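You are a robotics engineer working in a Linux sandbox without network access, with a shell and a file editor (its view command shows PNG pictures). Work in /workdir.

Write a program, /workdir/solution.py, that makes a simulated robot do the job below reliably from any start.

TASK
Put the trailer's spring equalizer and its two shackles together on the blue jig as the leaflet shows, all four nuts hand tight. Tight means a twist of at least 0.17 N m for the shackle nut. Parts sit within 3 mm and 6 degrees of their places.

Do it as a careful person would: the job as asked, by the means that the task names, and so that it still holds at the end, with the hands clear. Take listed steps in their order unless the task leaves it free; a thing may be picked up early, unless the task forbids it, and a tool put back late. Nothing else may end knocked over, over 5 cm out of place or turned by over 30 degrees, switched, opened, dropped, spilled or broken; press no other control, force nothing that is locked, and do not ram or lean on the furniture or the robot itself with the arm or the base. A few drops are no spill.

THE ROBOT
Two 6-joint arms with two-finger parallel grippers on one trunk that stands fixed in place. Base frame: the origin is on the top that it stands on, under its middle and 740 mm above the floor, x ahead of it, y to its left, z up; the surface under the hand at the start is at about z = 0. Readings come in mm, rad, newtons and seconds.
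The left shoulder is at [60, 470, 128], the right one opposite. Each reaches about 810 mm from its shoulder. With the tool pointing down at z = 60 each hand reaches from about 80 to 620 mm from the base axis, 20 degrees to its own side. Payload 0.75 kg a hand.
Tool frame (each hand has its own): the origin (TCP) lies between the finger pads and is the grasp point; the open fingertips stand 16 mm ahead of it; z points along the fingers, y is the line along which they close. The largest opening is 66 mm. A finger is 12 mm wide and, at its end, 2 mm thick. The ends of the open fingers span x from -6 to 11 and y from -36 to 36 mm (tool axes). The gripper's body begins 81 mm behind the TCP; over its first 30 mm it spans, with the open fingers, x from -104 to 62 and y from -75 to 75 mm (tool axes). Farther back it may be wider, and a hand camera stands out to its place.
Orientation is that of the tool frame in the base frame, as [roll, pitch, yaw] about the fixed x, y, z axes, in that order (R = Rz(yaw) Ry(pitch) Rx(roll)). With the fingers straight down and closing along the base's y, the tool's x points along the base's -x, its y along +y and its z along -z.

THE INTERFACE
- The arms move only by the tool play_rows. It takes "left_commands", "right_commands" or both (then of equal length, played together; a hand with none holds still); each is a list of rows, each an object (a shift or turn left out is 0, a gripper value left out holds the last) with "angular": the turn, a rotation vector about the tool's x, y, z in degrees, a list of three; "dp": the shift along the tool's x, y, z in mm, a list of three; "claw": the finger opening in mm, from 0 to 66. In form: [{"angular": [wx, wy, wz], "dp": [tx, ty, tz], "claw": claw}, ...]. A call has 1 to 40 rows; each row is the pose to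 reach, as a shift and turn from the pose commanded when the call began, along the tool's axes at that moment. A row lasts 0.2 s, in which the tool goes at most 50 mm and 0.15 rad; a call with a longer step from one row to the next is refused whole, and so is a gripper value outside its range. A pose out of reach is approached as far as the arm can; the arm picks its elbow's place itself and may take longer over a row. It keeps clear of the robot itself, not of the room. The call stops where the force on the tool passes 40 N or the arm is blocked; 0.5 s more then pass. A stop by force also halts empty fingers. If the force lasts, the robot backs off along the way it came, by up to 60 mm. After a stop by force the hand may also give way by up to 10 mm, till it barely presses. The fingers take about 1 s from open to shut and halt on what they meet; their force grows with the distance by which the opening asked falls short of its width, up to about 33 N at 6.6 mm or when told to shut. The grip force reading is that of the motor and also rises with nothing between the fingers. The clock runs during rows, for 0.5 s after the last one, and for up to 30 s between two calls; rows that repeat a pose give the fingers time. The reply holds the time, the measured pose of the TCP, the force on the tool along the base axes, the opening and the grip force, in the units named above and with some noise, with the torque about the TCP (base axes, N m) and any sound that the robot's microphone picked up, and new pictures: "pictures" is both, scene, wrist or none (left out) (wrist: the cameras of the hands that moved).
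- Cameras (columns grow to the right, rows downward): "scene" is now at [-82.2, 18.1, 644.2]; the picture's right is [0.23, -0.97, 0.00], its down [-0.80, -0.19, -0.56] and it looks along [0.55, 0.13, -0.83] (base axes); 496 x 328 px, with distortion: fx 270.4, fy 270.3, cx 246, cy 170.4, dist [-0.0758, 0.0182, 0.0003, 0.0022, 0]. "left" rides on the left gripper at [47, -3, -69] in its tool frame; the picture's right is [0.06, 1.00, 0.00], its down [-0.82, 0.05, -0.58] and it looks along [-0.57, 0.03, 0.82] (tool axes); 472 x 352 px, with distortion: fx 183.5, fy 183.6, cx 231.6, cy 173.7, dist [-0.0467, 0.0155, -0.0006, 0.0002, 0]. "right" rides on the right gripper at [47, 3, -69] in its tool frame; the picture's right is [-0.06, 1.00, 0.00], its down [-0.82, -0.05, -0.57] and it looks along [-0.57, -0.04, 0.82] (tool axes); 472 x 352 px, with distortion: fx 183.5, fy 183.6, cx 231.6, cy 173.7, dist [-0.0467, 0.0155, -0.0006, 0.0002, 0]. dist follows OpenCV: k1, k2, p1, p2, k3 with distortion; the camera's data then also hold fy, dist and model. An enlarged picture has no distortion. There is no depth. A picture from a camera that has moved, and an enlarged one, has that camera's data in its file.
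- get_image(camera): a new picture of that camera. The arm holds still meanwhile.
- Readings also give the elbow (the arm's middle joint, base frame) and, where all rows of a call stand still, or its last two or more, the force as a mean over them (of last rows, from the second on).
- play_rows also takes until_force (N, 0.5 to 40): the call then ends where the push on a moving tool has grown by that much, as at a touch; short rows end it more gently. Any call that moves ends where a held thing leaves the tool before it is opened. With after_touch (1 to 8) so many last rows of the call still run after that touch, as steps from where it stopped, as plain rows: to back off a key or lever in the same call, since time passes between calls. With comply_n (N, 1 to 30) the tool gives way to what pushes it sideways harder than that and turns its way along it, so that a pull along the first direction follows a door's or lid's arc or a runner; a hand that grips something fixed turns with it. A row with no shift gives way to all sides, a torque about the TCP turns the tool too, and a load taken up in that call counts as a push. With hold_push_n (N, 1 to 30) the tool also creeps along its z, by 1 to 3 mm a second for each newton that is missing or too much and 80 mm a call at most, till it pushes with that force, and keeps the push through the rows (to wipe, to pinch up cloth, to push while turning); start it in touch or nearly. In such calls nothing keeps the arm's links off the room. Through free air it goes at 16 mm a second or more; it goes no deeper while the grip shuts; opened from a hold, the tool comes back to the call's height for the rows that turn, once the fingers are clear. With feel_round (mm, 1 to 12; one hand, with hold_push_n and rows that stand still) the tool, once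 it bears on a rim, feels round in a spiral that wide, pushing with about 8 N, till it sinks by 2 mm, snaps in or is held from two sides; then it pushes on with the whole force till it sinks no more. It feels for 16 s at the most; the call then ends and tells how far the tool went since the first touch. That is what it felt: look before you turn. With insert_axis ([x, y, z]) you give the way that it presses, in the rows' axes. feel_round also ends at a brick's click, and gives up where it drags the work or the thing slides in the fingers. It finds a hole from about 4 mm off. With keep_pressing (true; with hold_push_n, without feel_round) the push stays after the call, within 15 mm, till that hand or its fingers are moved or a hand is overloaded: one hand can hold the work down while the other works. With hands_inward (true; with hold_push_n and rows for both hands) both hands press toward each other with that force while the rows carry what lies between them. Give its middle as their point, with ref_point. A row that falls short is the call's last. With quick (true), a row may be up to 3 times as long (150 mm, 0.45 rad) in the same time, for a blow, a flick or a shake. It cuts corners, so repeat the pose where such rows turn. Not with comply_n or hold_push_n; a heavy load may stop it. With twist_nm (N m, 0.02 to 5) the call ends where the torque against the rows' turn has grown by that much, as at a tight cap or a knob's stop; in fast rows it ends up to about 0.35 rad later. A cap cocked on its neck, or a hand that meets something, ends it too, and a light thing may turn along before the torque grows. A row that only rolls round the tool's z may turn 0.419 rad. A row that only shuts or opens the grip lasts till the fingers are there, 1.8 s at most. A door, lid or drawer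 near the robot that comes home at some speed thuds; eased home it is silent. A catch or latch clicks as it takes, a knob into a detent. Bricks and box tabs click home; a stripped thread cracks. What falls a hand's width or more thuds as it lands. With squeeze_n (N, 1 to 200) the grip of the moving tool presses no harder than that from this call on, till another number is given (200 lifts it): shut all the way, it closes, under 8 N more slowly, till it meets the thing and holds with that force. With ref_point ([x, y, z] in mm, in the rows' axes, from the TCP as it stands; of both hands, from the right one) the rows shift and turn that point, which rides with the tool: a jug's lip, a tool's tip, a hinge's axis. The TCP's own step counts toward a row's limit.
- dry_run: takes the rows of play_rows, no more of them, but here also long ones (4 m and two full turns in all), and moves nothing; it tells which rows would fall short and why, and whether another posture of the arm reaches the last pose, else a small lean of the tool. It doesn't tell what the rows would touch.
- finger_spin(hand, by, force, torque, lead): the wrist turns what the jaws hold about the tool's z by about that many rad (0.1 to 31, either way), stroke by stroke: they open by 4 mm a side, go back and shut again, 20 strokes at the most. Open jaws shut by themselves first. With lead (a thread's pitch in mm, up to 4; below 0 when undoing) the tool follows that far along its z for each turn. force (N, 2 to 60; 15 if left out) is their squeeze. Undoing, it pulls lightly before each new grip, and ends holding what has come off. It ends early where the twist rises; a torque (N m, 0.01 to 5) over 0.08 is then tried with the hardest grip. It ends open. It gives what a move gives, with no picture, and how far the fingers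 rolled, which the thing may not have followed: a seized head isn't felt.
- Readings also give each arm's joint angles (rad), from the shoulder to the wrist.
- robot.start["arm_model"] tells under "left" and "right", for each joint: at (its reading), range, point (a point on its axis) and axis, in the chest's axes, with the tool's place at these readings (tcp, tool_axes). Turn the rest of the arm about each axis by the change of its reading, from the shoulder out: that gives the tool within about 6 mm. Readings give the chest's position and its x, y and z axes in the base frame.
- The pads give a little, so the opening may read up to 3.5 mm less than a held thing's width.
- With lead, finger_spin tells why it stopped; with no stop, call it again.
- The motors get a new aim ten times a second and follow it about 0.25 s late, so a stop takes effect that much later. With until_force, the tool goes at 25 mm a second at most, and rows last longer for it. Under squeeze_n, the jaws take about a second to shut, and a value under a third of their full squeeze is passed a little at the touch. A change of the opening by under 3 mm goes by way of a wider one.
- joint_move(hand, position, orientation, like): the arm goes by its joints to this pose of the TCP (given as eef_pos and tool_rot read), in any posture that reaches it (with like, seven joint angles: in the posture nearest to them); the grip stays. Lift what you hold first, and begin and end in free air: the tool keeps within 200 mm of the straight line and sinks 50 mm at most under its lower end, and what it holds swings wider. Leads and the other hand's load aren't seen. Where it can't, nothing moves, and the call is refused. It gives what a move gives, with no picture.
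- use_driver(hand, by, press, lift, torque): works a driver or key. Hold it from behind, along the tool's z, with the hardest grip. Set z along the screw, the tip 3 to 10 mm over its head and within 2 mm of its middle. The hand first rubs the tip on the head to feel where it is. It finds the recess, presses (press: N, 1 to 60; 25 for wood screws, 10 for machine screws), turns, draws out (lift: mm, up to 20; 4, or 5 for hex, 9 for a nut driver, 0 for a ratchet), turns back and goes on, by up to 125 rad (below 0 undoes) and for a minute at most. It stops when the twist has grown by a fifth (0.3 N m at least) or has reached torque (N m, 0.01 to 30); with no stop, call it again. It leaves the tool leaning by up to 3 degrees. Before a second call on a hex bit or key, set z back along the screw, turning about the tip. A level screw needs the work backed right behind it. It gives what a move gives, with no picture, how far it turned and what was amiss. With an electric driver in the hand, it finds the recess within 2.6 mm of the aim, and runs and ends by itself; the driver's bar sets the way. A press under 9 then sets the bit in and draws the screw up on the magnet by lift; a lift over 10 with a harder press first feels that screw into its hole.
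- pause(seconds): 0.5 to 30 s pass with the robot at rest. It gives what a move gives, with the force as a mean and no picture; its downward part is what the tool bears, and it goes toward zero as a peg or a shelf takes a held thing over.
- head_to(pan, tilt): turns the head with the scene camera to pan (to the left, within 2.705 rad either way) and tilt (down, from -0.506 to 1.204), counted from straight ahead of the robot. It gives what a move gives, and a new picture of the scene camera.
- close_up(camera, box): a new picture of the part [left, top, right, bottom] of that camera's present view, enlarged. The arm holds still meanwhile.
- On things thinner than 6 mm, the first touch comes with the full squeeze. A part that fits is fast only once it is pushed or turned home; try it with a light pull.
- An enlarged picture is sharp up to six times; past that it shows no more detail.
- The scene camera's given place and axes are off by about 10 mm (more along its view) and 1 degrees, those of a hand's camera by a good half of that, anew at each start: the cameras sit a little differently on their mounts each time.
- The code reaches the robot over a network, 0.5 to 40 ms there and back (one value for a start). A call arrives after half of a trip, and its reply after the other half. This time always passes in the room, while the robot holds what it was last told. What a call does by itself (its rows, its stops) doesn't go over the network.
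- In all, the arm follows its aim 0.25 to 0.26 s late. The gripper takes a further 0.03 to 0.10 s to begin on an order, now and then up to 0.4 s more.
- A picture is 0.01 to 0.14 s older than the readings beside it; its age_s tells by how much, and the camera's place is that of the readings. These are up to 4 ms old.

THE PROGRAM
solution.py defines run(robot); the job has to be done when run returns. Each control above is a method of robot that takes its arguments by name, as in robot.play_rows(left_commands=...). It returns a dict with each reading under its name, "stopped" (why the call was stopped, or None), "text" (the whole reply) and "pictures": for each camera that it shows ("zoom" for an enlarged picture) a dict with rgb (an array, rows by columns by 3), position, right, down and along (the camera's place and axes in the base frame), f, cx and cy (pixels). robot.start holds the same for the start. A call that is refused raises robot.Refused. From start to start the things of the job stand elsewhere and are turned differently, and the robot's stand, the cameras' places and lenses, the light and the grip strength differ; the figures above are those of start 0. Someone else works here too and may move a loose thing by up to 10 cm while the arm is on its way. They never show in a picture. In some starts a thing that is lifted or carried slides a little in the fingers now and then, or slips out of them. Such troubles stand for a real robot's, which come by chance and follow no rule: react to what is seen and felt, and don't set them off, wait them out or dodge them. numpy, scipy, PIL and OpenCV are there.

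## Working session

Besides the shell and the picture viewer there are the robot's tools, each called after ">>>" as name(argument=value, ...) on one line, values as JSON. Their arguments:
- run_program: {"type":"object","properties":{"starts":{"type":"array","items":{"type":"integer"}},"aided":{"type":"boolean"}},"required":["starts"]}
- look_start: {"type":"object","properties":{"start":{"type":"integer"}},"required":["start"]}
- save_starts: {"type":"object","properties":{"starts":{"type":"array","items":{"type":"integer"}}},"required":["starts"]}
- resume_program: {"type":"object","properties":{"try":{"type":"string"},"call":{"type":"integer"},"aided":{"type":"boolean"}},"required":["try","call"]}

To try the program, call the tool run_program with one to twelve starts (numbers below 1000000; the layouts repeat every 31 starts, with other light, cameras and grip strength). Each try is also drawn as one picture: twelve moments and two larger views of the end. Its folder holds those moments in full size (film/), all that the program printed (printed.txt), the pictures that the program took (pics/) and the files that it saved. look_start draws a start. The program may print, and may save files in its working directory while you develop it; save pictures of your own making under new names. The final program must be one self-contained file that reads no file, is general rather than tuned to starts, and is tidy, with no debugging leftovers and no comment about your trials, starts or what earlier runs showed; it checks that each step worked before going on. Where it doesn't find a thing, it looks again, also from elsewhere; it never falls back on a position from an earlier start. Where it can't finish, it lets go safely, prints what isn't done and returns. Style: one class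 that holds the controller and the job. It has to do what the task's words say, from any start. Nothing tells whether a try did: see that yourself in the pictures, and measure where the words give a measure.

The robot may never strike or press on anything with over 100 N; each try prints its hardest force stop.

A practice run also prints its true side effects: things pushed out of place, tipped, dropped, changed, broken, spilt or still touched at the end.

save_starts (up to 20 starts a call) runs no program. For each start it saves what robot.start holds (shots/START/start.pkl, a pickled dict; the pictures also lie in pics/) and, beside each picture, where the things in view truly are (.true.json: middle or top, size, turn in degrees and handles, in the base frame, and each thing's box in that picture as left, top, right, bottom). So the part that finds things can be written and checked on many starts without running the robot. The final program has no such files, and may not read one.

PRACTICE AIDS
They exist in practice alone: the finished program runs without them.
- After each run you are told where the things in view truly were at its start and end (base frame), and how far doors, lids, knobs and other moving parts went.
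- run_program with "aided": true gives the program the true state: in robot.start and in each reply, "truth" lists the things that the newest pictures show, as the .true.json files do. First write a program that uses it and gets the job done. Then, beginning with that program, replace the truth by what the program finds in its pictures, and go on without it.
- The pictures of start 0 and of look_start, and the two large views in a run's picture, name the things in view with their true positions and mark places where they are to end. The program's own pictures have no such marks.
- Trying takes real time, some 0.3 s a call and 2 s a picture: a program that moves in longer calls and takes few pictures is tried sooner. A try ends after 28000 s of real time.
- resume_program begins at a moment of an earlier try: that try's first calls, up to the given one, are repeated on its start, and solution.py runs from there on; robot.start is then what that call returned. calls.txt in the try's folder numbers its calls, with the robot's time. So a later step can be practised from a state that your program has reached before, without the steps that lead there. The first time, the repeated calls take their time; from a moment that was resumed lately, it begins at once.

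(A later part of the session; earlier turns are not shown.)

```bash
cd /workdir; cat src/g_control.py
```

```text
# ---------------------------------------------------------------- the controller and the job

class Assembler:
    def __init__(self, robot):
        self.robot = robot
        self.base = self.head = self.leaflet = np.eye(4)
        self.seats, self.parts, self.empty_places = seats(), [], []
        self.jig_found = self.surveyed = self.upset = False
        self.lenses = dict(robot.start["pictures"])
        self.arms = [Record(name=name, shoulder=pose(None, place), sag=np.array(USUAL_SAG), held=None, sightings=[],
                            sought=np.eye(4), letdowns=[], mishaps=0,
                            calibrated=False, in_step=False, parked=False, shut=False)
                     for name, place in SHOULDERS.items()]
        self.take_readings(robot.start)
        for arm in self.arms:
            arm.aim, arm.given_base = arm.angles.copy(), arm.shoulder
            arm.given_mount = inv(arm.shoulder @ tool_at(arm.angles)) @ camera_frame(self.lenses[arm.name])
            set_model(arm, np.zeros(15))

    # ------------------------------------------------------------ moving

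    def take_readings(self, reply):
        for arm in self.arms:
            rotation = Rotation.from_euler("xyz", reply[arm.name + "_tool_rot"]).as_matrix()
            arm.angles = angles_for(inv(arm.shoulder) @ pose(rotation, reply[arm.name + "_eef_pos"]))
            arm.width = reply[arm.name + "_width"]
            arm.torque = -rotation[:, 2] @ reply[arm.name + "_ft_torque"]
        return reply

    def play(self, arm, aims, claw=None, **options):
        """Send the motors through these aims, one a row. True if a twist that was asked for ended it."""
        for first in range(0, len(aims), 40):
            steps = inv(tool_at(arm.aim)) @ tool_at(aims[first:first + 40])
            rows = [{"dp": step[:3, 3].tolist(), "angular": (turn_vector(step) / DEG).tolist()} for step in steps]
            if claw is not None:
                rows[0]["claw"], arm.shut = float(min(claw, WIDE_OPEN)), claw == 0
            reply = self.take_readings(self.robot.play_rows(**{arm.name + "_commands": rows}, **options))
            stopped = reply["stopped"] or ("out of reach" if "out of reach" in reply["text"] else None)
            if stopped:
                arm.aim, arm.in_step = arm.angles.copy(), False
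                if "torque grew" in stopped:
                    return True
                raise RuntimeError(f"the {arm.name} arm did not get there ({stopped})")
            arm.aim = np.array(aims[first:first + 40][-1])
        return False

    def get_in_step(self, arm):
        """Rows count from the last command, which is unknown at first and after a stop: set it anew."""
        if not arm.in_step:
            aim = arm.angles - arm.sag
            frame = arm.shoulder @ tool_at(aim)
            self.take_readings(self.robot.joint_move(
                hand=arm.name, position=frame[:3, 3].tolist(),
                orientation=Rotation.from_matrix(frame[:3, :3]).as_euler("xyz").tolist()))
            arm.aim, arm.in_step = aim, True

    def glide(self, arm, corners, speed=100.0, claw=None, free=True):
        """Move through postures at about speed (mm/s), each motor leading by its play. Free moves teach the sag."""
        aims, here, ways = [], arm.angles, np.zeros(6)
        for corner in corners:
            waist, shoulder, elbow, forearm, wrist, roll = corner - here
            swing = np.hypot(abs(waist) + abs(forearm) + abs(roll), abs(shoulder + elbow) + abs(wrist))
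            count = max(len(between(here, corner, speed * ROW_TIME / 1.4)), int(1.4 * swing / ROW_TURN) + 1)
            ways = np.where(abs(corner - here) > 0.0015, np.sign(corner - here), ways)
            shares = np.arange(1, count + 1) / count
            shares -= 0.4 * np.sin(2 * np.pi * shares) / (2 * np.pi)
            aims += list(here + np.outer(shares, corner - here) - arm.sag + ways * play_of(arm))
            here = corner
        self.play(arm, aims + [aims[-1], here - arm.sag], claw, quick=True)
        moved = abs(np.r_[ways[0], max(ways[1], -0.4), ways[2:]])
        arm.sag = np.clip(arm.sag + free * LEARNING * moved * (arm.angles - here), -0.06, 0.08)

    def settle(self, arm, goal, points, hover, tolerance=0.8, tries=5):
        """Work the joints through their friction till points of the tool hover over their places in the goal frame.

        They hover so that lowering the shoulder, which disturbs no other joint, brings them home.
        Returns the sideways miss that is left.
        """
        target = motors_for(arm, goal)
        rates = point_rates(arm, target, points)
        rise = rates[:, 2].mean(0)
        sideways = (rates[:, :2] - rates[:, :2, 1:2] * rise / rise[1]).reshape(-1, 6)
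        wrist = np.r_[sideways[:, 3:], 12 * np.eye(3)]
        for attempt in range(tries + 1):
            off = arm.angles - target
            miss = norm((sideways @ off).reshape(-1, 2), axis=1).max()
            if attempt == tries or (miss < tolerance and rise @ off > 0 and abs(np.delete(off, 1)).max() < 0.02):
                return miss
            wanted = np.where(abs(off) > [0.003, np.inf, 0.008, 0, 0, 0], 0, off)
            wanted[3:] = np.linalg.lstsq(wrist, np.r_[-sideways[:, :3] @ wanted[:3], 0, 0, 0], rcond=None)[0]
            if rise @ wanted < hover / 2:
                wanted[1] += (hover + 3 - rise @ wanted) / rise[1]
            self.glide(arm, [target + wanted], 40)

    def lower(self, arm, depth, push=5.0, enough=0.8):
        """Lower the tool by the shoulder alone till it is nearly that much deeper or presses with about push (N)."""
        floor = tool_of(arm)[2, 3] - depth
        lever = -point_rates(arm, arm.angles, [PINCH])[0, 2, 1]
        strain = push * lever / SHOULDER_STIFFNESS
        for extra in (0, 0.4, 1.0):
            left = (tool_of(arm)[2, 3] - floor) / lever
            if left * lever < enough:
                break
            end = arm.aim.copy()
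            lead = play_of(arm)[1] + min(left + extra * strain, max(left, strain))
            end[1] = max(end[1], arm.angles[1] - arm.sag[1] + lead)
            self.play(arm, np.linspace(arm.aim, end, 2 + int((end - arm.aim)[1] * lever / 5))[1:])

    def jiggle(self, arm):
        """Shake the fingertips by a few mm to all sides with the wrist, while the shoulder keeps pressing."""
        hand, legs = pose(None, JOINTS[5][1]), np.arange(12)
        tips = np.c_[np.cos(3.8 * legs), np.sin(3.8 * legs), np.sin(1.1 * legs)] * (0.011 + legs[:, None] / 1500)
        frames = tool_at(arm.aim) @ inv(hand) @ [pose(turn(tip)) for tip in [*tips, 0 * Z]] @ hand
        self.play(arm, np.repeat(angles_for(frames), 2, axis=0))

    def straight(self, arm, goal, speed=60.0, claw=None, free=True):
        """Move the tool to a frame along a straight line."""
        start = tool_of(arm)
        step = gap(start, goal)
        count = int(norm(step[:3]) / (speed * ROW_TIME)) + 1
        frames = np.array([nudged(start, step * share) for share in np.arange(1, count + 1) / count])
        self.glide(arm, np.clip(motors_for(arm, frames), LOWEST - RESERVE, HIGHEST + RESERVE), 400, claw, free)

    def grip(self, arm, claw, **options):
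        """Open or shut the fingers while the arm relaxes where it is."""
        self.play(arm, [arm.angles - arm.sag], claw, **options)
        if claw == 0 or abs(arm.width - claw) > 2:
            self.play(arm, [arm.aim], claw)

    def obstacles(self, without=None):
        fixed = [(form, np.eye(4)) for form in (GROUND, JIG, PEGS, RESTS)] + [(LEAFLET, self.leaflet), (ROBOT, self.base)]
        return fixed + [(part.kind.shape, part.frame) for part in self.parts if part is not without]

    @staticmethod
    def moving_balls(arm, width):
        balls = hand_balls(round(width))
        return np.r_[balls, carried(arm.held.kind.balls, arm.in_hand)] if arm.held else balls

    def travel(self, arm, end, claw=None):
        """Go to a posture round whatever stands in the way, with the other arm parked."""
        for other in self.arms:
            if other is not arm:
                self.park(other)
        corners, _ = route(arm, arm.angles, end, self.moving_balls(arm, max(arm.width, claw or 0)),
                           self.obstacles(arm.held))
        arm.parked = False
        self.glide(arm, corners, arm.held.kind.speed if arm.held else 340, claw)
        self.get_in_step(arm)

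    def park(self, arm):
        if not arm.parked:
            self.travel(arm, PARKED)
            arm.parked = True

    def withdraw(self):
        """Swing the arms, which start above the work, out of the head camera's sight."""
        for arm in self.arms:
            self.glide(arm, [np.r_[arm.angles[0], PARKED[1:5], arm.angles[5]], PARKED], 260, WIDE_OPEN, free=False)
            self.get_in_step(arm)
            arm.parked = True
```

```bash
cd /workdir; cat src/i_handle.py
```

```text
    # ------------------------------------------------------------ choosing grips

    def effort(self, arm, part, tools, lift, opening):
        """How awkward it is to come down from lift (mm) to each of some tool frames; endless if impossible."""
        low, high = motors_for(arm, tools), motors_for(arm, pose(None, Z * lift) @ tools)
        possible = within_limits(low) & within_limits(high) & (tools[:, 2, 2] < -0.55)
        costs = np.full(len(tools), np.inf)
        if possible.any():
            balls = hand_balls(round(opening))
            room = clearance(self.obstacles(part), tools[possible], balls) + 4 * (arm.held is part)
            crowding = np.clip(4 - clearance([(ROBOT_MARGIN, self.base)], tools[possible], balls), 0, 12)
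            costs[possible] = np.where(room > 2, 12 / np.maximum(room, 2) + crowding / 2, np.inf)
        for failed in arm.letdowns:
            unlike = 3 - np.sum(tools[:, :3, :3] * failed[:3, :3], axis=(1, 2))
            costs += 2.5 * np.exp(-4 * unlike) * (norm(tools[:, :3, 3] - failed[:3, 3], axis=1) < 30)
        roll, stretch = abs(low[:, 5]), np.interp(high[:, 2], [0.45, 0.68, 0.9], [8, 0.9, 0])
        return (costs + stretch + 3 * np.maximum(0, 0.5 - low[:, 4])
                + 0.15 * roll + 3 * np.maximum(0, roll - 2.4) + 40 * tools[:, 2, 1] ** 2)

    def landing(self, arm, part, seat, grip_frame, width):
        """The easiest frame in which a part that is held like this comes to a seat, and the effort."""
        drop, spins = part.kind.drop * seat.final, part.kind is NUT and seat.final
        most_lean = 3.5 if seat.final and part.kind.shape.high[2] > 10 else 8
        for lean in np.arange(0, most_lean, 1.5) if spins or arm.held is part else [0]:
            goals = leaning(arm, seat.frame, lean) @ part.kind.symmetries
            costs = self.effort(arm, part, pose(None, Z * drop) @ goals @ grip_frame, seat.entry - drop + 12, width + 10)
            if np.isfinite(costs).any():
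                break
        wound_up = 3 * motors_for(arm, goals @ grip_frame)[:, 5] * spins
        return goals[np.argmin(costs + wound_up)], costs.min() + lean

    def takings(self, part, frame, ways=None):
        """For each hand and grip that can take the part from a frame: the easiest of the part's likenesses."""
        starts, options = frame @ part.kind.symmetries, []
        for arm, grip in product(self.arms, part.kind.grips if ways is None else ways):
            for opening, risk in ((grip.opening, 0), (grip.width + 8, 3)):
                costs = self.effort(arm, part, starts @ grip.frame, 45, opening)
                if np.isfinite(costs).any():
                    options.append(Record(part=part, arm=arm, grip=grip, opening=opening,
                                          start=starts[costs.argmin()], cost=costs.min() + grip.cost + risk))
                    break
        return sorted(options, key=lambda option: option.cost)

    def plan(self, takings, seat):
        """The easiest way to bring a part to a seat with one of these takings; its seat is None if there is none."""
        best = Record(cost=np.inf, seat=None)
        for taking in takings:
            if taking.cost < best.cost and (taking.grip.final or not seat.final):
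                cost = taking.cost + self.landing(taking.arm, taking.part, seat, taking.grip.frame, taking.grip.width)[1]
                if cost < best.cost:
                    best = Record(**{**vars(taking), "cost": cost, "seat": seat})
        return best

    def free_spots(self, part, seat):
        """Frames in which a part can stand level and free, those on its way to the seat and near both arms first."""
        sort = part.kind
        yaws = np.arange(0, 360 if sort is EQUALIZER else 180 if len(sort.feet) > 1 else 1, 30)
        frames = np.array([pose(turn(Z * yaw * DEG), (x, y, 0)) for yaw in yaws
                           for x in range(-330, 100, 20) for y in range(-400, 401, 25)])
        soles = (sort.feet[:, None] + 20 * np.c_[circle(8), np.zeros(8)]).reshape(-1, 3)
        levels = level(np.einsum("nij,kj->nki", frames[:, :3, :3], soles) + frames[:, None, :3, 3])
        frames[:, 2, 3] = levels[:, 0] - sort.shape.low[2]
        frames = frames[(np.ptp(levels, axis=1) == 0) & (levels[:, 0] <= BOARD_TOP)]
        room, spots = clearance(self.obstacles(part)[1:], frames, sort.balls), frames[:, :3, 3]
        reach = np.max([norm(spots - arm.base[:3, 3], axis=1) for arm in self.arms], axis=0)
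        detour = norm(spots - part.frame[:3, 3], axis=1) + norm(spots - seat.frame[:3, 3], axis=1)
        cramped = np.maximum(0, 190 - norm(spots - self.base[:3, 3], axis=1))
        ranks = np.where(room > 14, 0.3 * detour + np.maximum(reach, 540) - 6 * room + cramped, np.inf)
        while np.isfinite(ranks).any():
            frame = frames[ranks.argmin()]
            yield frame
            ranks[(norm(spots - frame[:3, 3], axis=1) < 55) & (frames[:, :3, 0] @ frame[:3, 0] > 0.99)] = np.inf

    def plan_stopover(self, takings, seat):
        """The easiest way to stand a part upright where a hand can take it on to the seat."""
        part, best = takings[0].part, Record(cost=np.inf, seat=None)
        helps_anyway = abs(part.frame[2, 2]) < 0.99 or takings[0].arm.held is part
        for count, frame in enumerate(self.free_spots(part, seat)):
            plan = self.plan(takings, Record(frame=frame, entry=10, final=False))
            if plan.cost < best.cost:
                plan.cost += min(self.plan(self.takings(part, frame), seat).cost, 40 if helps_anyway else np.inf)
                best = min(best, plan, key=lambda option: option.cost)
            if best.cost < count + 2:
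                break
        return best

    def choose(self, seats, takings):
        """The next move, given the takings of each part: straight to the hardest of the seats, else to a stopover."""
        takings = sorted(filter(None, takings), key=lambda options: options[0].cost)
        direct = [min([self.plan(options, seat) for options in takings or [[]]], key=lambda plan: plan.cost) for seat in seats]
        easy = [plan for plan in direct if plan.cost < 9]
        if easy:
            return max(easy, key=lambda plan: plan.cost)
        best = min(direct, key=lambda plan: plan.cost)
        for options in takings:
            stopover = self.plan_stopover(options, best.seat or seats[0])
            if stopover.cost < best.cost:
                return stopover
        return best

    # ------------------------------------------------------------ taking

    def screens(self, part):
        """The parts that may hide some of this one."""
        return [(other.kind.shape, other.frame, 0.5) for other in self.parts
                if other is not part and norm(other.frame[:3, 3] - part.frame[:3, 3]) < 170]

    def measure(self, view, part, spread, leeway, reach=2.0, guesses=(np.eye(4),)):
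        """Fit a part that is not in a hand to a view, near where it is believed to be (spread in the jig's axes)."""
        anchor = pose(None, part.frame[:3, 3])
        local = seen_from(Record(**{**vars(view), "screens": view.screens + self.screens(part)}), anchor)
        found = search([local], [(part.kind.shape, pose(part.frame))], guesses, spread, leeway, reach)
        found.frame = anchor @ found.frame @ pose(part.frame)
        return found

    def measure_held(self, arm):
        """See how the part sits in the fingers, where it may have slid, swung or rolled. False if that doesn't show."""
        part = arm.held
        if abs(arm.width - part.width) > 4:
            raise RuntimeError(f"the {part.kind.name} slipped out of the fingers")
        part.frame = tool_of(arm) @ arm.in_hand
        view = self.look(arm, apply(part.frame, box_corners(part.kind.shape)), 8)
        view.screens += self.screens(part)
        pinch = pose(None, PINCH)
        views, members = [seen_from(view, view.tool @ pinch)], [(part.kind.shape, inv(pinch) @ arm.in_hand)]
        found = search(views, members, [pose(turn(Y * swing)) for swing in (0, -0.15, 0.15, -0.3, 0.3)],
                       (3, 0.5, 3, 0.04, 0.12, 0.03), 6, 2, enough=0.65)
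        if found.score < 0.52:
            rolls = np.linspace(-1, 1, 11) if part.kind is LINK else [0]
            guesses = [pose(turn(Y * swing) @ turn(arm.in_hand[:3, 2] * roll), Z * slid)
                       for swing in np.linspace(-0.8, 0.8, 9) for roll in rolls for slid in (0, 6)]
            other = search(views, members, guesses, (3, 0.5, 3, 0.1, 0.12, 0.1), 6, 3, enough=0.7)
            found = other if other.score > 0.57 and other.count > 60 else found
        if found.score > 0.45:
            arm.in_hand = pinch @ found.frame @ inv(pinch) @ arm.in_hand
        part.frame = view.tool @ arm.in_hand
        return found.score > 0.45

    def clear_above(self, arm, tool, width):
        """The posture for a tool frame, raised till the hand has room there."""
        heights = tool[2, 3] + np.arange(0, 120, 10)
        postures = np.array([raised(arm, tool, height) for height in heights])
        room = clearance(self.obstacles(arm.held), tool_of(arm, postures), self.moving_balls(arm, width))
        return postures[np.argmax(np.minimum(room, 14))]

    def locate(self, arm, part):
        """See with a hand's camera just where a part is; at a step of the ground, also how high and how it leans."""
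        form = part.kind.shape
        view = self.look(arm, apply(part.frame, box_corners(form)), 12)
        found = self.measure(view, part, (8, 8, 4, 0.02, 0.02, 0.1), 12, 3)
        if slope(form, part.frame).any() or found.score < 0.55:
            guesses = [pose(turn(Z * yaw), Z * z) for yaw in (0, -0.3, 0.3) for z in (0, -9, 9)]
            loose = self.measure(view, part, (8, 8, 4, 0.15, 0.15, 0.2), 12, 3, guesses)
            up = loose.frame[:3, 2] * np.sign(loose.frame[2, 2])
            if angle_between(up, Z) * form.radius < 3:
                loose.frame = pose(align(up, Z) @ loose.frame[:3, :3], loose.frame[:3, 3])
            found = loose if loose.score > found.score + 0.03 else found
        if found.score < 0.45 or found.count < 30:
            self.empty_places.append(part.frame[:3, 3])
            raise RuntimeError(f"the {part.kind.name} is not where it was")
        part.frame = found.frame

    def take_hold(self, plan):
        arm, part, way = plan.arm, plan.part, plan.grip
        part.frame = plan.start
        tool = arm.sought = part.frame @ way.frame
        above = top_of(part) - apply(tool, PINCH)[2] + 12
        aside = tool @ pose(None, -15 * X)
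        back = (apply(tool, PINCH)[2] + above + 20 - apply(aside, PINCH)[2]) / tool[2, 2]
        self.travel(arm, self.clear_above(arm, aside @ pose(None, back * Z), WIDE_OPEN), WIDE_OPEN)
        self.locate(arm, part)
        tool = part.frame @ way.frame
        self.glide(arm, [raised(arm, tool, tool[2, 3] + above + extra) for extra in (18, 0)], 130, plan.opening)
        snug = plan.opening - way.width < 15
        self.settle(arm, shifted(tool, Z * (above - 6)), [PINCH], 5, 0.8 if snug else 3.0)
        self.straight(arm, shifted(tool, Z * 3.5))
        self.settle(arm, tool, [PINCH], 2, 1.0, 0 if snug else 3)
        self.lower(arm, tool_of(arm)[2, 3] - tool[2, 3], 3)
        self.grip(arm, 0)
        if abs(arm.width - way.width + 1) > 3:
            raise RuntimeError(f"the fingers missed the {part.kind.name}")
        arm.held, arm.in_hand, part.width = part, inv(way.frame), arm.width
        arm.taken_at, arm.mishaps = tool, 0
        arm.sag[1] += part.kind.droop

    def tip_up(self, arm):
        """Roll the held link up over the edge on which it lies, as far as there is room. True if it then stands."""
        link, frames = arm.held, [arm.held.frame]
        step = turn(turn_vector(align(link.frame[:3, 2], Z)) / 16)
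        for _ in range(16):
            foot, _ = sunk(LINK.shape, frames[-1])
            frame = pose(step, foot) @ shifted(frames[-1], -foot)
            frame = shifted(frame, Z * sunk(LINK.shape, frame)[1])
            tool = frame @ inv(arm.in_hand)
            if not within_limits(motors_for(arm, tool)) or clearance(self.obstacles(link), tool, hand_balls(26)) < 2:
                break
            frames.append(frame)
        self.glide(arm, motors_for(arm, np.array(frames) @ inv(arm.in_hand)), 250, free=False)
        heads = level(apply(frames[-1], ball_grid((-42, -24, 24, 42), (-9, 9), [0], 0)[:, :3]))
        return self.measure_held(arm) and link.frame[2, 2] > np.cos(12 * DEG) and np.ptp(heads) == 0

    def fetch(self, plan):
        """Take a part and bring it to the plan's seat. A lying link is stood up first: lifted flat, it would roll."""
        arm, part = plan.arm, plan.part
        self.take_hold(plan)
        awkward = part.kind is LINK and part.frame[2, 2] < 0.5
        if awkward and self.tip_up(arm):
            return self.release(arm, pose(align(part.frame[:3, 2], Z) @ part.frame[:3, :3], part.frame[:3, 3]))
        self.glide(arm, [raised(arm, tool_of(arm), tool_of(arm)[2, 3] + 40)], 70)
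        if not self.measure_held(arm) and awkward:
            return self.lay_back(arm)
        return self.deliver(arm, plan.seat)

    def plan_tow(self, part):
        """A towing grip, with motions just over the ground after which the part can be gripped properly."""
        best = Record(cost=np.inf, moves=None)
        takings, obstacles = self.takings(part, part.frame, part.kind.towing), self.obstacles(part)[1:]
        pivot = pose(None, apply(part.frame, part.kind.shape.middle))
        lift, yaws = (8, [0]) if part.kind is EQUALIZER else (30, (0, -1.2, 1.2, -2.4, 2.4))
        for length, yaw, direction in product((45, 90, 135), yaws, circle(16)) if takings else ():
            step, toil = np.r_[length * direction, 0, 0, 0, yaw], length / 60 + abs(yaw) / 2
            moves = np.array([nudged(shifted(pivot, Z * lift), share * step) for share in np.linspace(0, 1, 10)]) @ inv(pivot)
            down = shifted(moves[-1], Z * sunk(part.kind.shape, moves[-1] @ part.frame)[1])
            room = clearance(obstacles, np.r_[moves[2:], [down]] @ part.frame, part.kind.balls).min()
            if room < 0 or takings[0].cost + toil + 5 > best.cost:
                continue
            toil += 2 * min([after.cost for after in self.takings(part, down @ part.frame)], default=np.inf)
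            toil += 10 / (room + 2) + 2 * slope(part.kind.shape, down @ part.frame).any()
            for taking in takings:
                tools = moves @ taking.start @ taking.grip.frame
                if taking.cost + toil < best.cost and np.isfinite(self.effort(taking.arm, part, tools, 10, taking.opening)).all():
                    best = Record(**{**vars(taking), "cost": taking.cost + toil, "moves": np.r_[moves, [down]]})
        return best

    def tow(self, parts):
        """Draw one of the parts out of a corner where the hand has no room for a proper grip."""
        plan = min(map(self.plan_tow, parts), key=lambda option: option.cost)
        if plan.moves is None:
            raise RuntimeError(f"no {parts[0].kind.name} can be gripped")
        self.take_hold(plan)
        self.glide(plan.arm, motors_for(plan.arm, plan.moves @ tool_of(plan.arm)), 60, free=False)
        self.release(plan.arm, plan.moves[-1] @ plan.part.frame)
        self.surveyed = False

    # ------------------------------------------------------------ putting

    def approach(self, arm, goal, tolerance, hover=6.0):
        """Bring the held part over a frame, so that the shoulder alone can lower it there."""
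        tool, feet = goal @ inv(arm.in_hand), apply(arm.in_hand, arm.held.kind.feet)
        target = motors_for(arm, tool)
        if not within_limits(target, RESERVE) or norm(gap(tool_of(arm), tool)[3:]) > 12 * DEG:
            raise RuntimeError(f"the {arm.held.kind.name} has shifted in the fingers")
        lift = np.eye(6)[1] / point_rates(arm, target, feet)[:, 2, 1].mean()
        height = self.heights_over(arm, goal).min()
        if height > 15:
            self.glide(arm, [target + lift * (hover + 14), target + lift * (hover + 1)], 70)
        else:
            self.glide(arm, [arm.angles + lift * max(0, hover + 4 - height), target + lift * hover], 40)
        return self.settle(arm, tool, feet, hover, tolerance)

    @staticmethod
    def heights_over(arm, goal):
        """How far each foot of the held part is over its place in a frame."""
        feet = arm.held.kind.feet
        return (apply(tool_of(arm) @ arm.in_hand, feet) - apply(goal, feet))[:, 2]

    def slip_over(self, arm, rim, tolerance, offsets):
        """Lower the held part past a rim that it meets in this frame; while it lands on top, try the next offset."""
        weight = 500 * arm.held.kind.droop
        for offset in offsets:
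            self.approach(arm, shifted(rim, np.r_[offset, 0]), tolerance)
            self.lower(arm, self.heights_over(arm, rim).mean() + 7, 5 + weight, enough=3)
            self.measure_held(arm)
            if self.heights_over(arm, rim).max() < -2.5:
                return True
        return False

    def release(self, arm, frame):
        """Let go of the held part, which is then in this frame, and lift the fingers over everything near."""
        part = arm.held
        arm.sag[1] -= part.kind.droop / 2
        self.grip(arm, arm.width + (9 if part.kind is EQUALIZER else 12))
        arm.sag[1] -= part.kind.droop / 2
        arm.held, part.frame = None, frame
        top = max(top_of(other) for other in self.parts if norm(other.frame[:3, 3] - frame[:3, 3]) < 170)
        self.straight(arm, shifted(tool_of(arm), Z * max(top + 18 - apply(tool_of(arm), PINCH)[2], 10)), free=False)

    def sight_seat(self, arm, goal, entry):
        """Carry the held part over its seat and see where that is: the motion by which the goal is to be corrected."""
        part = arm.held
        tool = shifted(goal, Z * (entry + 28)) @ inv(arm.in_hand)
        self.travel(arm, self.clear_above(arm, shifted(tool, -25 * unit(tool[:3, 0] * [1, 1, 0])), arm.width))
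        self.measure_held(arm)
        feet = apply(goal, part.kind.feet)
        view = self.look(arm, np.r_[feet, feet + Z * entry], 40)
        view.screens += [(p.kind.shape, p.frame, 1.0) for p in self.parts if p.seat or p is part]
        found = search([view], [(JIG, np.eye(4))], [np.eye(4)], (3, 3, 3, 0.005, 0.005, 0.005), 4, 2)
        correction = found.frame if found.score > 0.45 else np.eye(4)
        for link in [p for p in self.parts if p.kind is LINK and p.seat and abs(p.frame[1, 3] - goal[1, 3]) < 10]:
            view = self.look(arm, feet + Z * entry, 22)
            found = self.measure(view, link, (2, 2, 0.7, 0.004, 0.004, 0.03), 3, 1.5)
            if found.score > 0.4:
                link.frame = found.frame
            elif found.count > 60 and arm.mishaps:
                link.seat = None
                raise RuntimeError("a link is not in its rings")
            correction = link.frame @ inv(link.seat.frame)
        return correction

    def put_down(self, arm, stopover):
        goal, _ = self.landing(arm, arm.held, stopover, inv(arm.in_hand), arm.width)
        self.travel(arm, self.clear_above(arm, shifted(goal, Z * 30) @ inv(arm.in_hand), arm.width))
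        self.measure_held(arm)
        self.approach(arm, goal, 3.0, 4.0)
        self.lower(arm, self.heights_over(arm, goal).mean() + 3, 3, 2)
        self.release(arm, goal)

    def lay_back(self, arm):
        """Lay the held part down where it was taken, just as it hangs in the fingers."""
        frame = arm.taken_at @ arm.in_hand
        rise = Z * max(0, sunk(arm.held.kind.shape, frame)[1])
        arm.letdowns.append(arm.taken_at)
        self.travel(arm, self.clear_above(arm, shifted(arm.taken_at, rise + 30 * Z), arm.width))
        self.straight(arm, shifted(arm.taken_at, rise), 40, free=False)
        self.release(arm, shifted(frame, rise))
        self.surveyed = False

    def put_on(self, arm, seat):
        part = arm.held
        aimed, _ = self.landing(arm, part, seat, inv(arm.in_hand), arm.width)
        arm.sought = aimed @ inv(arm.in_hand)
        correction = self.sight_seat(arm, aimed, seat.entry)
        goal, seat.seen = correction @ aimed, correction @ seat.frame
        offsets = np.r_[np.zeros((2, 2)), 1.5 * circle(4), 2.5 * circle(4, np.pi / 4)]
        if not self.slip_over(arm, shifted(goal, Z * seat.entry), 2.0 if part.kind is EQUALIZER else 0.8, offsets):
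            raise RuntimeError(f"the {part.kind.name} does not go on")
        self.bring_home(arm, seat, goal)

    def bring_home(self, arm, seat, goal):
        """Take a part that has gone on down to its seat, let go of it and look at it."""
        part, slides = arm.held, arm.held.kind is not NUT
        if part.kind is NUT:
            self.tighten(arm, seat.seen)
        if part.kind is EQUALIZER and self.heights_over(arm, goal).max() > 41:
            self.straight(arm, shifted(goal, Z * 54) @ inv(arm.in_hand), 30)
            slides = self.slip_over(arm, shifted(goal, Z * 44), 0.7, np.zeros((4, 2)))
        if slides:
            self.straight(arm, shifted(goal, Z * part.kind.drop) @ inv(arm.in_hand), 40, free=False)
        for _ in range(2 * (part.kind is STRAP)):  # it may catch where the bolts' threads end
            self.lower(arm, self.heights_over(arm, goal).mean(), 3, enough=3)
            if self.heights_over(arm, goal).mean() < 3:
                break
            self.jiggle(arm)
        self.release(arm, part.frame if part.kind is NUT else seat.seen)
        tool = tool_of(arm)
        self.glide(arm, [raised(arm, shifted(tool, -20 * unit(tool[:3, 0] * [1, 1, 0])), 0)], claw=WIDE_OPEN)
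        self.check_seat(arm, part, seat)

    def check_seat(self, arm, part, seat):
        """Count a part as done if it is seen to sit on its seat. False if it is nowhere over that seat."""
        corners = apply(seat.seen, box_corners(part.kind.shape))
        view = self.look(arm, np.r_[corners, corners + Z * seat.entry / 3])
        guesses = [pose(None, Z * (seat.seen[2, 3] + rise - part.frame[2, 3])) for rise in np.arange(0, seat.entry + 1, 5)]
        found = self.measure(view, part, (2, 2, 2, 0.03, 0.03, 0.05), 3, guesses=guesses)
        if found.score < 0.45:
            return False
        part.frame = found.frame
        aside, rise, angle = misfit(part, seat.seen)
        rise = (rise + misfit(part, seat.frame)[1]) / 2
        if aside < 3.5 and abs(rise) < 2.8 and angle < 4 * DEG and (part.tight or part.kind is not NUT):
            part.seat = seat
        return True
```

```bash
cd /workdir; cat src/k_job.py src/j_nuts.py src/e_arm.py src/f_plan.py
```

```text
    # ------------------------------------------------------------ the job

    def free_seats(self, sort=None):
        return [seat for seat in self.seats if (sort is None or seat.kind is sort)
                and not any(part.seat is seat for part in self.parts)]

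    def seat_under(self, part, margin=1.0):
        """The free seat onto which a part has come at least some of the way."""
        for seat in self.free_seats(part.kind):
            aside, rise, angle = misfit(part, seat.frame)
            if aside < 7 and -8 < rise < seat.entry + margin and angle < 25 * DEG:
                return seat
        return None

    def deliver(self, arm, seat=None):
        """Bring the held part to its seat or, if this grip won't do for that, to a place where it can be taken anew."""
        part = arm.held
        square = abs(arm.in_hand[2, 2]) > np.cos(5 * DEG) and (abs(arm.in_hand[:3, 3] - NUT_IN_HAND) < [3.5, 3, 6]).all()
        final = (square or part.kind is not NUT) and arm.mishaps < 2 and part.kind is self.free_seats()[0].kind
        takings = [Record(part=part, arm=arm, cost=0.0, grip=Record(frame=inv(arm.in_hand), width=arm.width, final=final))]
        if seat is None or np.isinf(self.plan(takings, seat).cost):
            seat = self.choose(self.free_seats(part.kind), [takings]).seat
        if seat is None or arm.mishaps > 3:
            self.lay_back(arm)
        elif seat.final:
            self.put_on(arm, seat)
        else:
            self.put_down(arm, seat)

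    def rework(self, part, seat):
        """Take another look at a part that is on its seat but not known to be right, and put it on again if need be."""
        arm = min(self.arms, key=lambda option: norm(option.base[:3, 3] - seat.frame[:3, 3]))
        self.travel(arm, self.clear_above(arm, vantage(arm, part.frame[:3, 3], 140, lean=15), WIDE_OPEN), WIDE_OPEN)
        if not self.check_seat(arm, part, seat):
            self.parts = [other for other in self.parts if other is not part]
            raise RuntimeError(f"the {part.kind.name} is not on its seat")
        if part.seat:
            return None
        threaded = misfit(part, seat.seen)[1] < seat.entry - 4
        if threaded and part.kind is NUT:
            tool = tool_of(arm, self.wound_back(arm, part))
            self.travel(arm, self.clear_above(arm, shifted(tool, Z * 20), 45), 45)
            self.straight(arm, shifted(tool, Z * 3))
            self.regrip(arm, part)
            return self.bring_home(arm, seat, seat.seen)
        plan = self.plan(self.takings(part, part.frame), seat)
        if plan.seat is None:
            raise RuntimeError(f"the {part.kind.name} that does not sit right cannot be gripped")
        if not threaded:
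            return self.fetch(plan)
        self.take_hold(plan)
        goal = max(seat.seen @ part.kind.symmetries, key=lambda frame: np.sum(frame[:3, :3] * part.frame[:3, :3]))
        return self.bring_home(plan.arm, seat, goal)

    def prepare(self):
        """Find the jig and the loose parts and calibrate the arms, as far as that is due."""
        if not self.jig_found:
            self.withdraw()
            self.find_jig()
            self.survey()
        for arm in self.arms[::-1]:
            if not arm.calibrated:
                self.calibrate(arm)
                self.base = pose(self.base, np.mean([(a.base @ inv(a.shoulder))[:3, 3] for a in self.arms], axis=0))
                self.surveyed &= len(self.parts) == len(self.seats)
        if not self.surveyed:
            self.survey()

    def advance(self):
        """Bring one part of the leaflet's next step nearer to its seat."""
        sort = self.free_seats()[0].kind
        for arm in self.arms:
            if arm.held:
                return self.deliver(arm)
        for part in self.parts:
            if part.kind is sort and not part.seat and self.seat_under(part):
                return self.rework(part, self.seat_under(part))
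        self.prepare()
        for nut in [part for part in self.parts if part.kind is NUT is not sort and behind_jig(part)]:
            takings = self.takings(nut, nut.frame)
            plan = takings and self.plan_stopover(takings, self.free_seats(NUT)[0])
            if plan and plan.seat:
                return self.fetch(plan)
        loose = [part for part in self.parts if part.kind is sort and not part.seat]
        if not loose:
            raise RuntimeError(f"one {sort.name} is not to be found")
        plan = self.choose(self.free_seats(sort), [self.takings(part, part.frame) for part in loose])
        return self.fetch(plan) if plan.seat else self.tow(loose)

    def recover(self):
        """After a setback: let go of what is lost, unknown or on its bolt, and lift the hand clear."""
        self.take_readings(self.robot.pause(seconds=1))
        self.surveyed = False
        for arm in self.arms:
            part = arm.held
            if part:
                part.frame = tool_of(arm) @ arm.in_hand
                lost = abs(arm.width - part.width) > 4
                seat = self.seat_under(part, 40 if lost else -4)
                arm.mishaps += 1
                if lost or seat:
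                    self.release(arm, pose(part.frame, seat.seen[:3, 3]) if seat else part.frame)
            elif arm.shut:
                self.grip(arm, arm.width + 10)
            if not arm.parked:
                arm.letdowns.append(arm.sought)
                clear = self.clear_above(arm, shifted(tool_of(arm), Z * 15), arm.width)
                self.straight(arm, tool_of(arm, clear), free=False)
            self.get_in_step(arm)
        self.upset = False

    def stand_back(self):
        for arm in self.arms:
            if arm.held:
                self.lay_back(arm)
        for arm in self.arms:
            self.park(arm)

    def attempt(self, step):
        """Take a step, after recovering from the last setback. True if it went through."""
        try:
            if self.upset:
                self.recover()
            step()
        except (RuntimeError, self.robot.Refused) as setback:
            print(f"Setback: {setback}.")
            self.upset = True
        return not self.upset

    def work(self):
        fewest, fruitless = len(self.seats), 0
        while self.free_seats() and fruitless < 12:
            self.attempt(self.advance)
            fruitless = 0 if len(self.free_seats()) < fewest else fruitless + 1
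            fewest = min(fewest, len(self.free_seats()))
        if not any(self.attempt(self.stand_back) for _ in range(4)):
            print("Not done: the hands could not be drawn back.")
        if self.free_seats():
            print("Not done: still to be put on are", ", ".join(seat.kind.name for seat in self.free_seats()) + ".")
        else:
            print("Done: the equalizer and both shackles are together, and all four nuts are tight.")

    # ------------------------------------------------------------ tightening

    def roll(self, arm, angle, **options):
        """Turn the wrist alone, clockwise as seen from above."""
        rows = int(abs(angle) / ROW_TURN) + 1
        return self.play(arm, np.linspace(arm.aim, arm.aim + angle * np.eye(6)[5], rows + 1)[1:], quick=True, **options)

    @staticmethod
    def wound_back(arm, nut):
        """The posture, as upright as reach allows, that has the fingers at a nut's flats and a whole stroke ahead."""
        flats = [pose(turn(Z * (heading(nut.frame[:, 0]) + k * np.pi / 3)) @ turn(Y * np.pi), nut.frame[:3, 3])
                 for k in range(6)]
        for lean in np.arange(0, 8, 0.5):
            postures = motors_for(arm, np.array([leaning(arm, flat, lean) for flat in flats]) @ pose(None, -NUT_IN_HAND))
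            if within_limits(postures).any():
                return min(postures[within_limits(postures)], key=lambda posture: posture[5])
        raise RuntimeError("a bolt is out of reach")

    def regrip(self, arm, nut):
        """Take a nut on its bolt by its flats, clear of the washer, with the wrist wound back."""
        for speed in (700, 40, 40, 40, 40):
            self.glide(arm, [self.wound_back(arm, nut)], speed)
            miss = apply(inv(tool_of(arm)), nut.frame[:3, 3]) - NUT_IN_HAND
            if (abs(miss) < [1.8, 3, 2.5]).all():
                break
        self.grip(arm, 0)
        if abs(arm.width - nut.width) > 1.3:
            raise RuntimeError("the fingers did not get the flats of a nut")
        arm.held, arm.in_hand = nut, pose(turn(Y * np.pi), NUT_IN_HAND + miss * [1, 0, 1])

    def twist(self, arm, idle):
        """Turn on in small steps. True once the nut holds the tightening twist, beyond what the idle wrist shows."""
        self.play(arm, [arm.angles - arm.sag])
        twists = [0.0]
        while arm.angles[5] < HIGHEST[5] and (len(twists) < 8 or np.mean(twists[-4:]) > 0.05):
            self.roll(arm, 0.05)
            if abs(arm.width - arm.held.width) > 2:
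                raise RuntimeError("the fingers slipped on a nut")
            twists.append(arm.torque - idle)
            if np.mean(twists[-2:]) > TIGHT_TWIST:
                return True
        return False

    def tighten(self, arm, goal):
        """Run the held nut down its bolt in strokes of the wrist and twist it tight."""
        nut, idle = arm.held, [0.05]
        for _ in range(16):
            if nut.frame[2, 3] - goal[2, 3] > 7.5:
                self.lower(arm, 1.5, 3, enough=1.4)
            resists = self.roll(arm, HIGHEST[5] - 0.1 - arm.angles[5], twist_nm=0.15)
            if abs(arm.width - arm.held.width) > 2:
                raise RuntimeError("the fingers slipped on a nut")
            if not resists:
                idle.append(arm.torque)
            holds = resists and self.twist(arm, np.median(idle))
            self.measure_held(arm)
            if holds and nut.frame[2, 3] - goal[2, 3] < 2.5:
                nut.tight = True
                return
            if holds:
                self.roll(arm, LOWEST[5] - arm.angles[5])
                continue
            nut.frame[:3, 3] = *(nut.frame[:2, 3] + goal[:2, 3]) / 2, max(nut.frame[2, 3], goal[2, 3])
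            arm.held = None
            self.grip(arm, nut.width + 12)
            self.regrip(arm, nut)
        raise RuntimeError("a nut does not run down its bolt")


# ---------------------------------------------------------------- the arms

SHOULDERS = {"left": (60.0, 470.0, 128.2), "right": (60.0, -470.0, 128.2)}
JOINTS = [(2, (0, 0, 0)), (1, (0, 0, 0)), (1, (59.55, 0, 300)), (2, (0, 0, 300)), (1, (0, 0, 0)), (2, (0, 0, 199.8))]
LOWEST = np.array([-2.9, -1.6, 0.45, -2.0, 0.22, -2.95])
HIGHEST = np.array([2.9, 1.17, 2.85, 2.0, 2.1, 2.95])
RESERVE = np.array([0.04, 0.04, 0.17, 0.04, 0.04, 0.1])  # what the joints can do beyond the range that plans use
PARKED = np.array([0, -0.28, 1.7, 0, 1.72, 0])
ROW_TIME, ROW_TURN = 0.2, 0.4
SHOULDER_STIFFNESS = 265e3  # N mm per rad
PLAY = np.array([3, 20, 8, 3, 3, 3]) / 1000  # how far friction lets each joint trail its aim
USUAL_SAG = (0, 0.022, 0.007, 0, 0, 0)
LEARNING = np.array([0.3, 0.7, 0.2, 0.45, 0.3, 0.45])
HEAD_POSES = [(0, 1.1), (0.6, 1.0), (-0.6, 1.0)]
CALIBRATION_LOOKS = [(0, 15, 0, 230), (60, 30, 25, 230), (120, 15, -10, 260), (20, 40, -30, 210), (-60, 25, -25, 290),
                     (-120, 25, 10, 220), (-30, 35, 30, 230), (0, 20, 0, 300), (90, 25, 0, 220), (-90, 25, 0, 250)]
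MODEL_SPREAD = np.r_[0.02, 0.02, 0.02, 0.05, 0.05, 0.05, 20, 20, 1, 6, 6, 6, 0.015, 0.015, 0.015]


def tool_at(angles):
    """Tool frames, seen from the shoulder, for any array of joint angles."""
    frame = np.eye(4)
    for angle, (axis, offset) in zip(np.moveaxis(np.asarray(angles, float), -1, 0), JOINTS):
        a, b = (axis + 1) % 3, (axis + 2) % 3
        link = np.tile(pose(None, offset), angle.shape + (1, 1))
        link[..., a, a] = link[..., b, b] = np.cos(angle)
        link[..., b, a], link[..., a, b] = np.sin(angle), -np.sin(angle)
        frame = frame @ link
    return frame


def angles_for(frames):
    """Joint angles, elbow up, for tool frames seen from the shoulder; the elbow is straight if they are too far."""
    upper, lower, hand = (norm(JOINTS[k][1]) for k in (2, 3, 5))
    crook = angle_between(JOINTS[2][1], Z)
    x, y, z = np.moveaxis(frames[..., :3, 3] - hand * frames[..., :3, 2], -1, 0)
    span = np.sqrt(x * x + y * y + z * z)
    lift = np.arccos(np.clip((upper ** 2 + span ** 2 - lower ** 2) / (2 * upper * span), -1, 1))
    bend = np.arccos(np.clip((span ** 2 - upper ** 2 - lower ** 2) / (2 * upper * lower), -1, 1))
    angles = np.zeros(span.shape + (6,))
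    angles[..., :3] = np.stack([np.arctan2(y, x), np.arctan2(np.hypot(x, y), z) - lift - crook, bend + crook], -1)
    rest = np.swapaxes(tool_at(angles)[..., :3, :3], -1, -2) @ frames[..., :3, :3]
    angles[..., 3] = np.arctan2(rest[..., 1, 2], rest[..., 0, 2])
    angles[..., 4] = np.arccos(np.clip(rest[..., 2, 2], -1, 1))
    angles[..., 5] = np.arctan2(rest[..., 2, 1], -rest[..., 2, 0])
    return angles


def within_limits(angles, reserve=0.0):
    return ((angles > LOWEST - reserve) & (angles < HIGHEST + reserve)).all(-1)


def play_of(arm):
    """How far each joint trails its aim; friction grows with the load."""
    return PLAY + (arm.held.kind.droop if arm.held else 0) * np.array([0, 0.45, 0.15, 0, 0, 0])


def set_model(arm, model):
    """Take over an arm's joint offsets, the shift of its shoulder and that of its camera."""
    arm.model, arm.offsets = model, model[:6]
    arm.base, arm.mount = shifted(arm.given_base, model[6:9]), nudged(arm.given_mount, model[9:])


def tool_of(arm, angles=None):
    """Where the tool truly is, in the jig's frame, at these motor angles."""
    return arm.base @ tool_at((arm.angles if angles is None else angles) + arm.offsets)


def motors_for(arm, frames):
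    return angles_for(inv(arm.base) @ frames) - arm.offsets


def point_rates(arm, angles, points):
    """How points of the tool move with each joint: an array of points by axes by joints, in mm/rad."""
    moved = [apply(frame, points) for frame in tool_of(arm, angles + 1e-4 * np.r_[np.zeros((1, 6)), np.eye(6)])]
    return np.moveaxis(np.array(moved[1:]) - moved[0], 0, -1) / 1e-4


def add_sighting(arm, view, found, angles):
    """Improve an arm's model by a sight of the jig or, with no angles, of its own fingers."""
    doubt = inv(found.information + np.diag([1e-4] * 3 + [1.0] * 3)) + np.diag([0.3 ** 2] * 3 + [0.003 ** 2] * 3)
    arm.sightings.append((angles, inv(view.frame) @ found.frame, np.linalg.cholesky(inv(doubt)).T))

    def misses(model):
        set_model(arm, model)
        return np.concatenate([model / MODEL_SPREAD] + [
            weight @ gap(np.eye(4), (np.eye(4) if motors is None else tool_of(arm, motors)) @ arm.mount @ seen)
            for motors, seen, weight in arm.sightings])

    set_model(arm, least_squares(misses, arm.model, x_scale=MODEL_SPREAD, loss="soft_l1", f_scale=2, max_nfev=8).x)


# ---------------------------------------------------------------- room to move

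def clearance(obstacles, frames, balls):
    """For each frame, the room (up to 30 mm) between the obstacles and the balls that ride on it."""
    points = np.einsum("...ij,kj->...ki", frames[..., :3, :3], balls[:, :3]) + frames[..., None, :3, 3]
    radii = np.broadcast_to(balls[:, 3], points.shape[:-1])
    room = np.full(radii.shape, 30.0)
    for form, frame in obstacles:
        local = apply(inv(frame), points)
        near = np.nonzero(np.maximum(form.low - local, local - form.high).max(-1) - radii < room)
        if len(near[0]):
            room[near] = np.minimum(room[near], shape_distance(form, local[near]) - radii[near])
    return room.min(-1)


def carried(balls, frame):
    return np.c_[apply(frame, balls[:, :3]), balls[:, 3]]


def between(start, end, step=12.0):
    """Joint angles on the way from start to end, about step (mm) apart at the hand."""
    count = int(norm((end - start) * [550, 550, 400, 220, 220, 110]) / step) + 1
    return np.linspace(start, end, count + 1)[1:]


def raised(arm, tool, height, radius=None):
    """The posture for a tool frame at no less than a height, as near to the shoulder as reach demands or radius asks."""
    frame = inv(arm.base) @ tool
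    frame[2, 3] = max(frame[2, 3], height - arm.base[2, 3])
    outward = frame[:3, 3] * [1, 1, 0]
    pulls = np.arange(0, 200, 15) + (norm(outward) - radius if radius else 0)
    options = angles_for(np.array([shifted(frame, -pull * unit(outward)) for pull in pulls])) - arm.offsets
    return options[np.argmax(within_limits(options))]


def leaning(arm, frame, degrees):
    """The frame tipped about its origin, with its top towards an arm's shoulder."""
    across = np.cross(unit((frame[:3, 3] - arm.base[:3, 3]) * [1, 1, 0]), Z)
    return nudged(frame, np.r_[0, 0, 0, across * degrees * DEG])


def vantage(arm, point, height, twist=0, lean=0, aside=0):
    """The tool frame from which the hand's camera sees a point from a height over it (angles in degrees)."""
    facing = heading(point - arm.base[:3, 3]) + aside * DEG
    rotation = turn(Z * facing) @ turn(-Y * lean * DEG) @ turn(Z * twist * DEG) @ turn(Y * np.pi)
    along = rotation @ unit([-0.15, 0, 1])
    return pose(rotation, point + along * height / along[2] - rotation @ arm.mount[:3, 3])


def route(arm, start, end, balls, obstacles):
    """Corners of a short way between two postures that keeps clear of the obstacles, and its least room."""
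    ends = tool_of(arm, np.array([start, end]))
    at_ends = clearance(obstacles, ends, balls)
    best = None
    for height, radius in [(0, None)] + [(h, r) for h in (90, 130, 170, 210, 260, 320) for r in (None, 400, 300)]:
        corners = [start, raised(arm, ends[0], height), raised(arm, ends[1], height), end]
        if radius:
            corners.insert(2, raised(arm, tool_of(arm, (corners[1] + corners[2]) / 2), height, radius))
        frames = tool_of(arm, np.concatenate([between(a, b) for a, b in zip(corners, corners[1:])]))
        from_ends = norm(frames[:, None, :2, 3] - ends[:, :2, 3], axis=2)
        needed = np.minimum((at_ends - 3 + 0.25 * from_ends).min(1), 24)
        spare = (clearance(obstacles, frames, balls) - needed).min()
        if best is None or spare > best[1]:
            best = corners[1:], spare
        if spare >= 0:
            break
    return best
```

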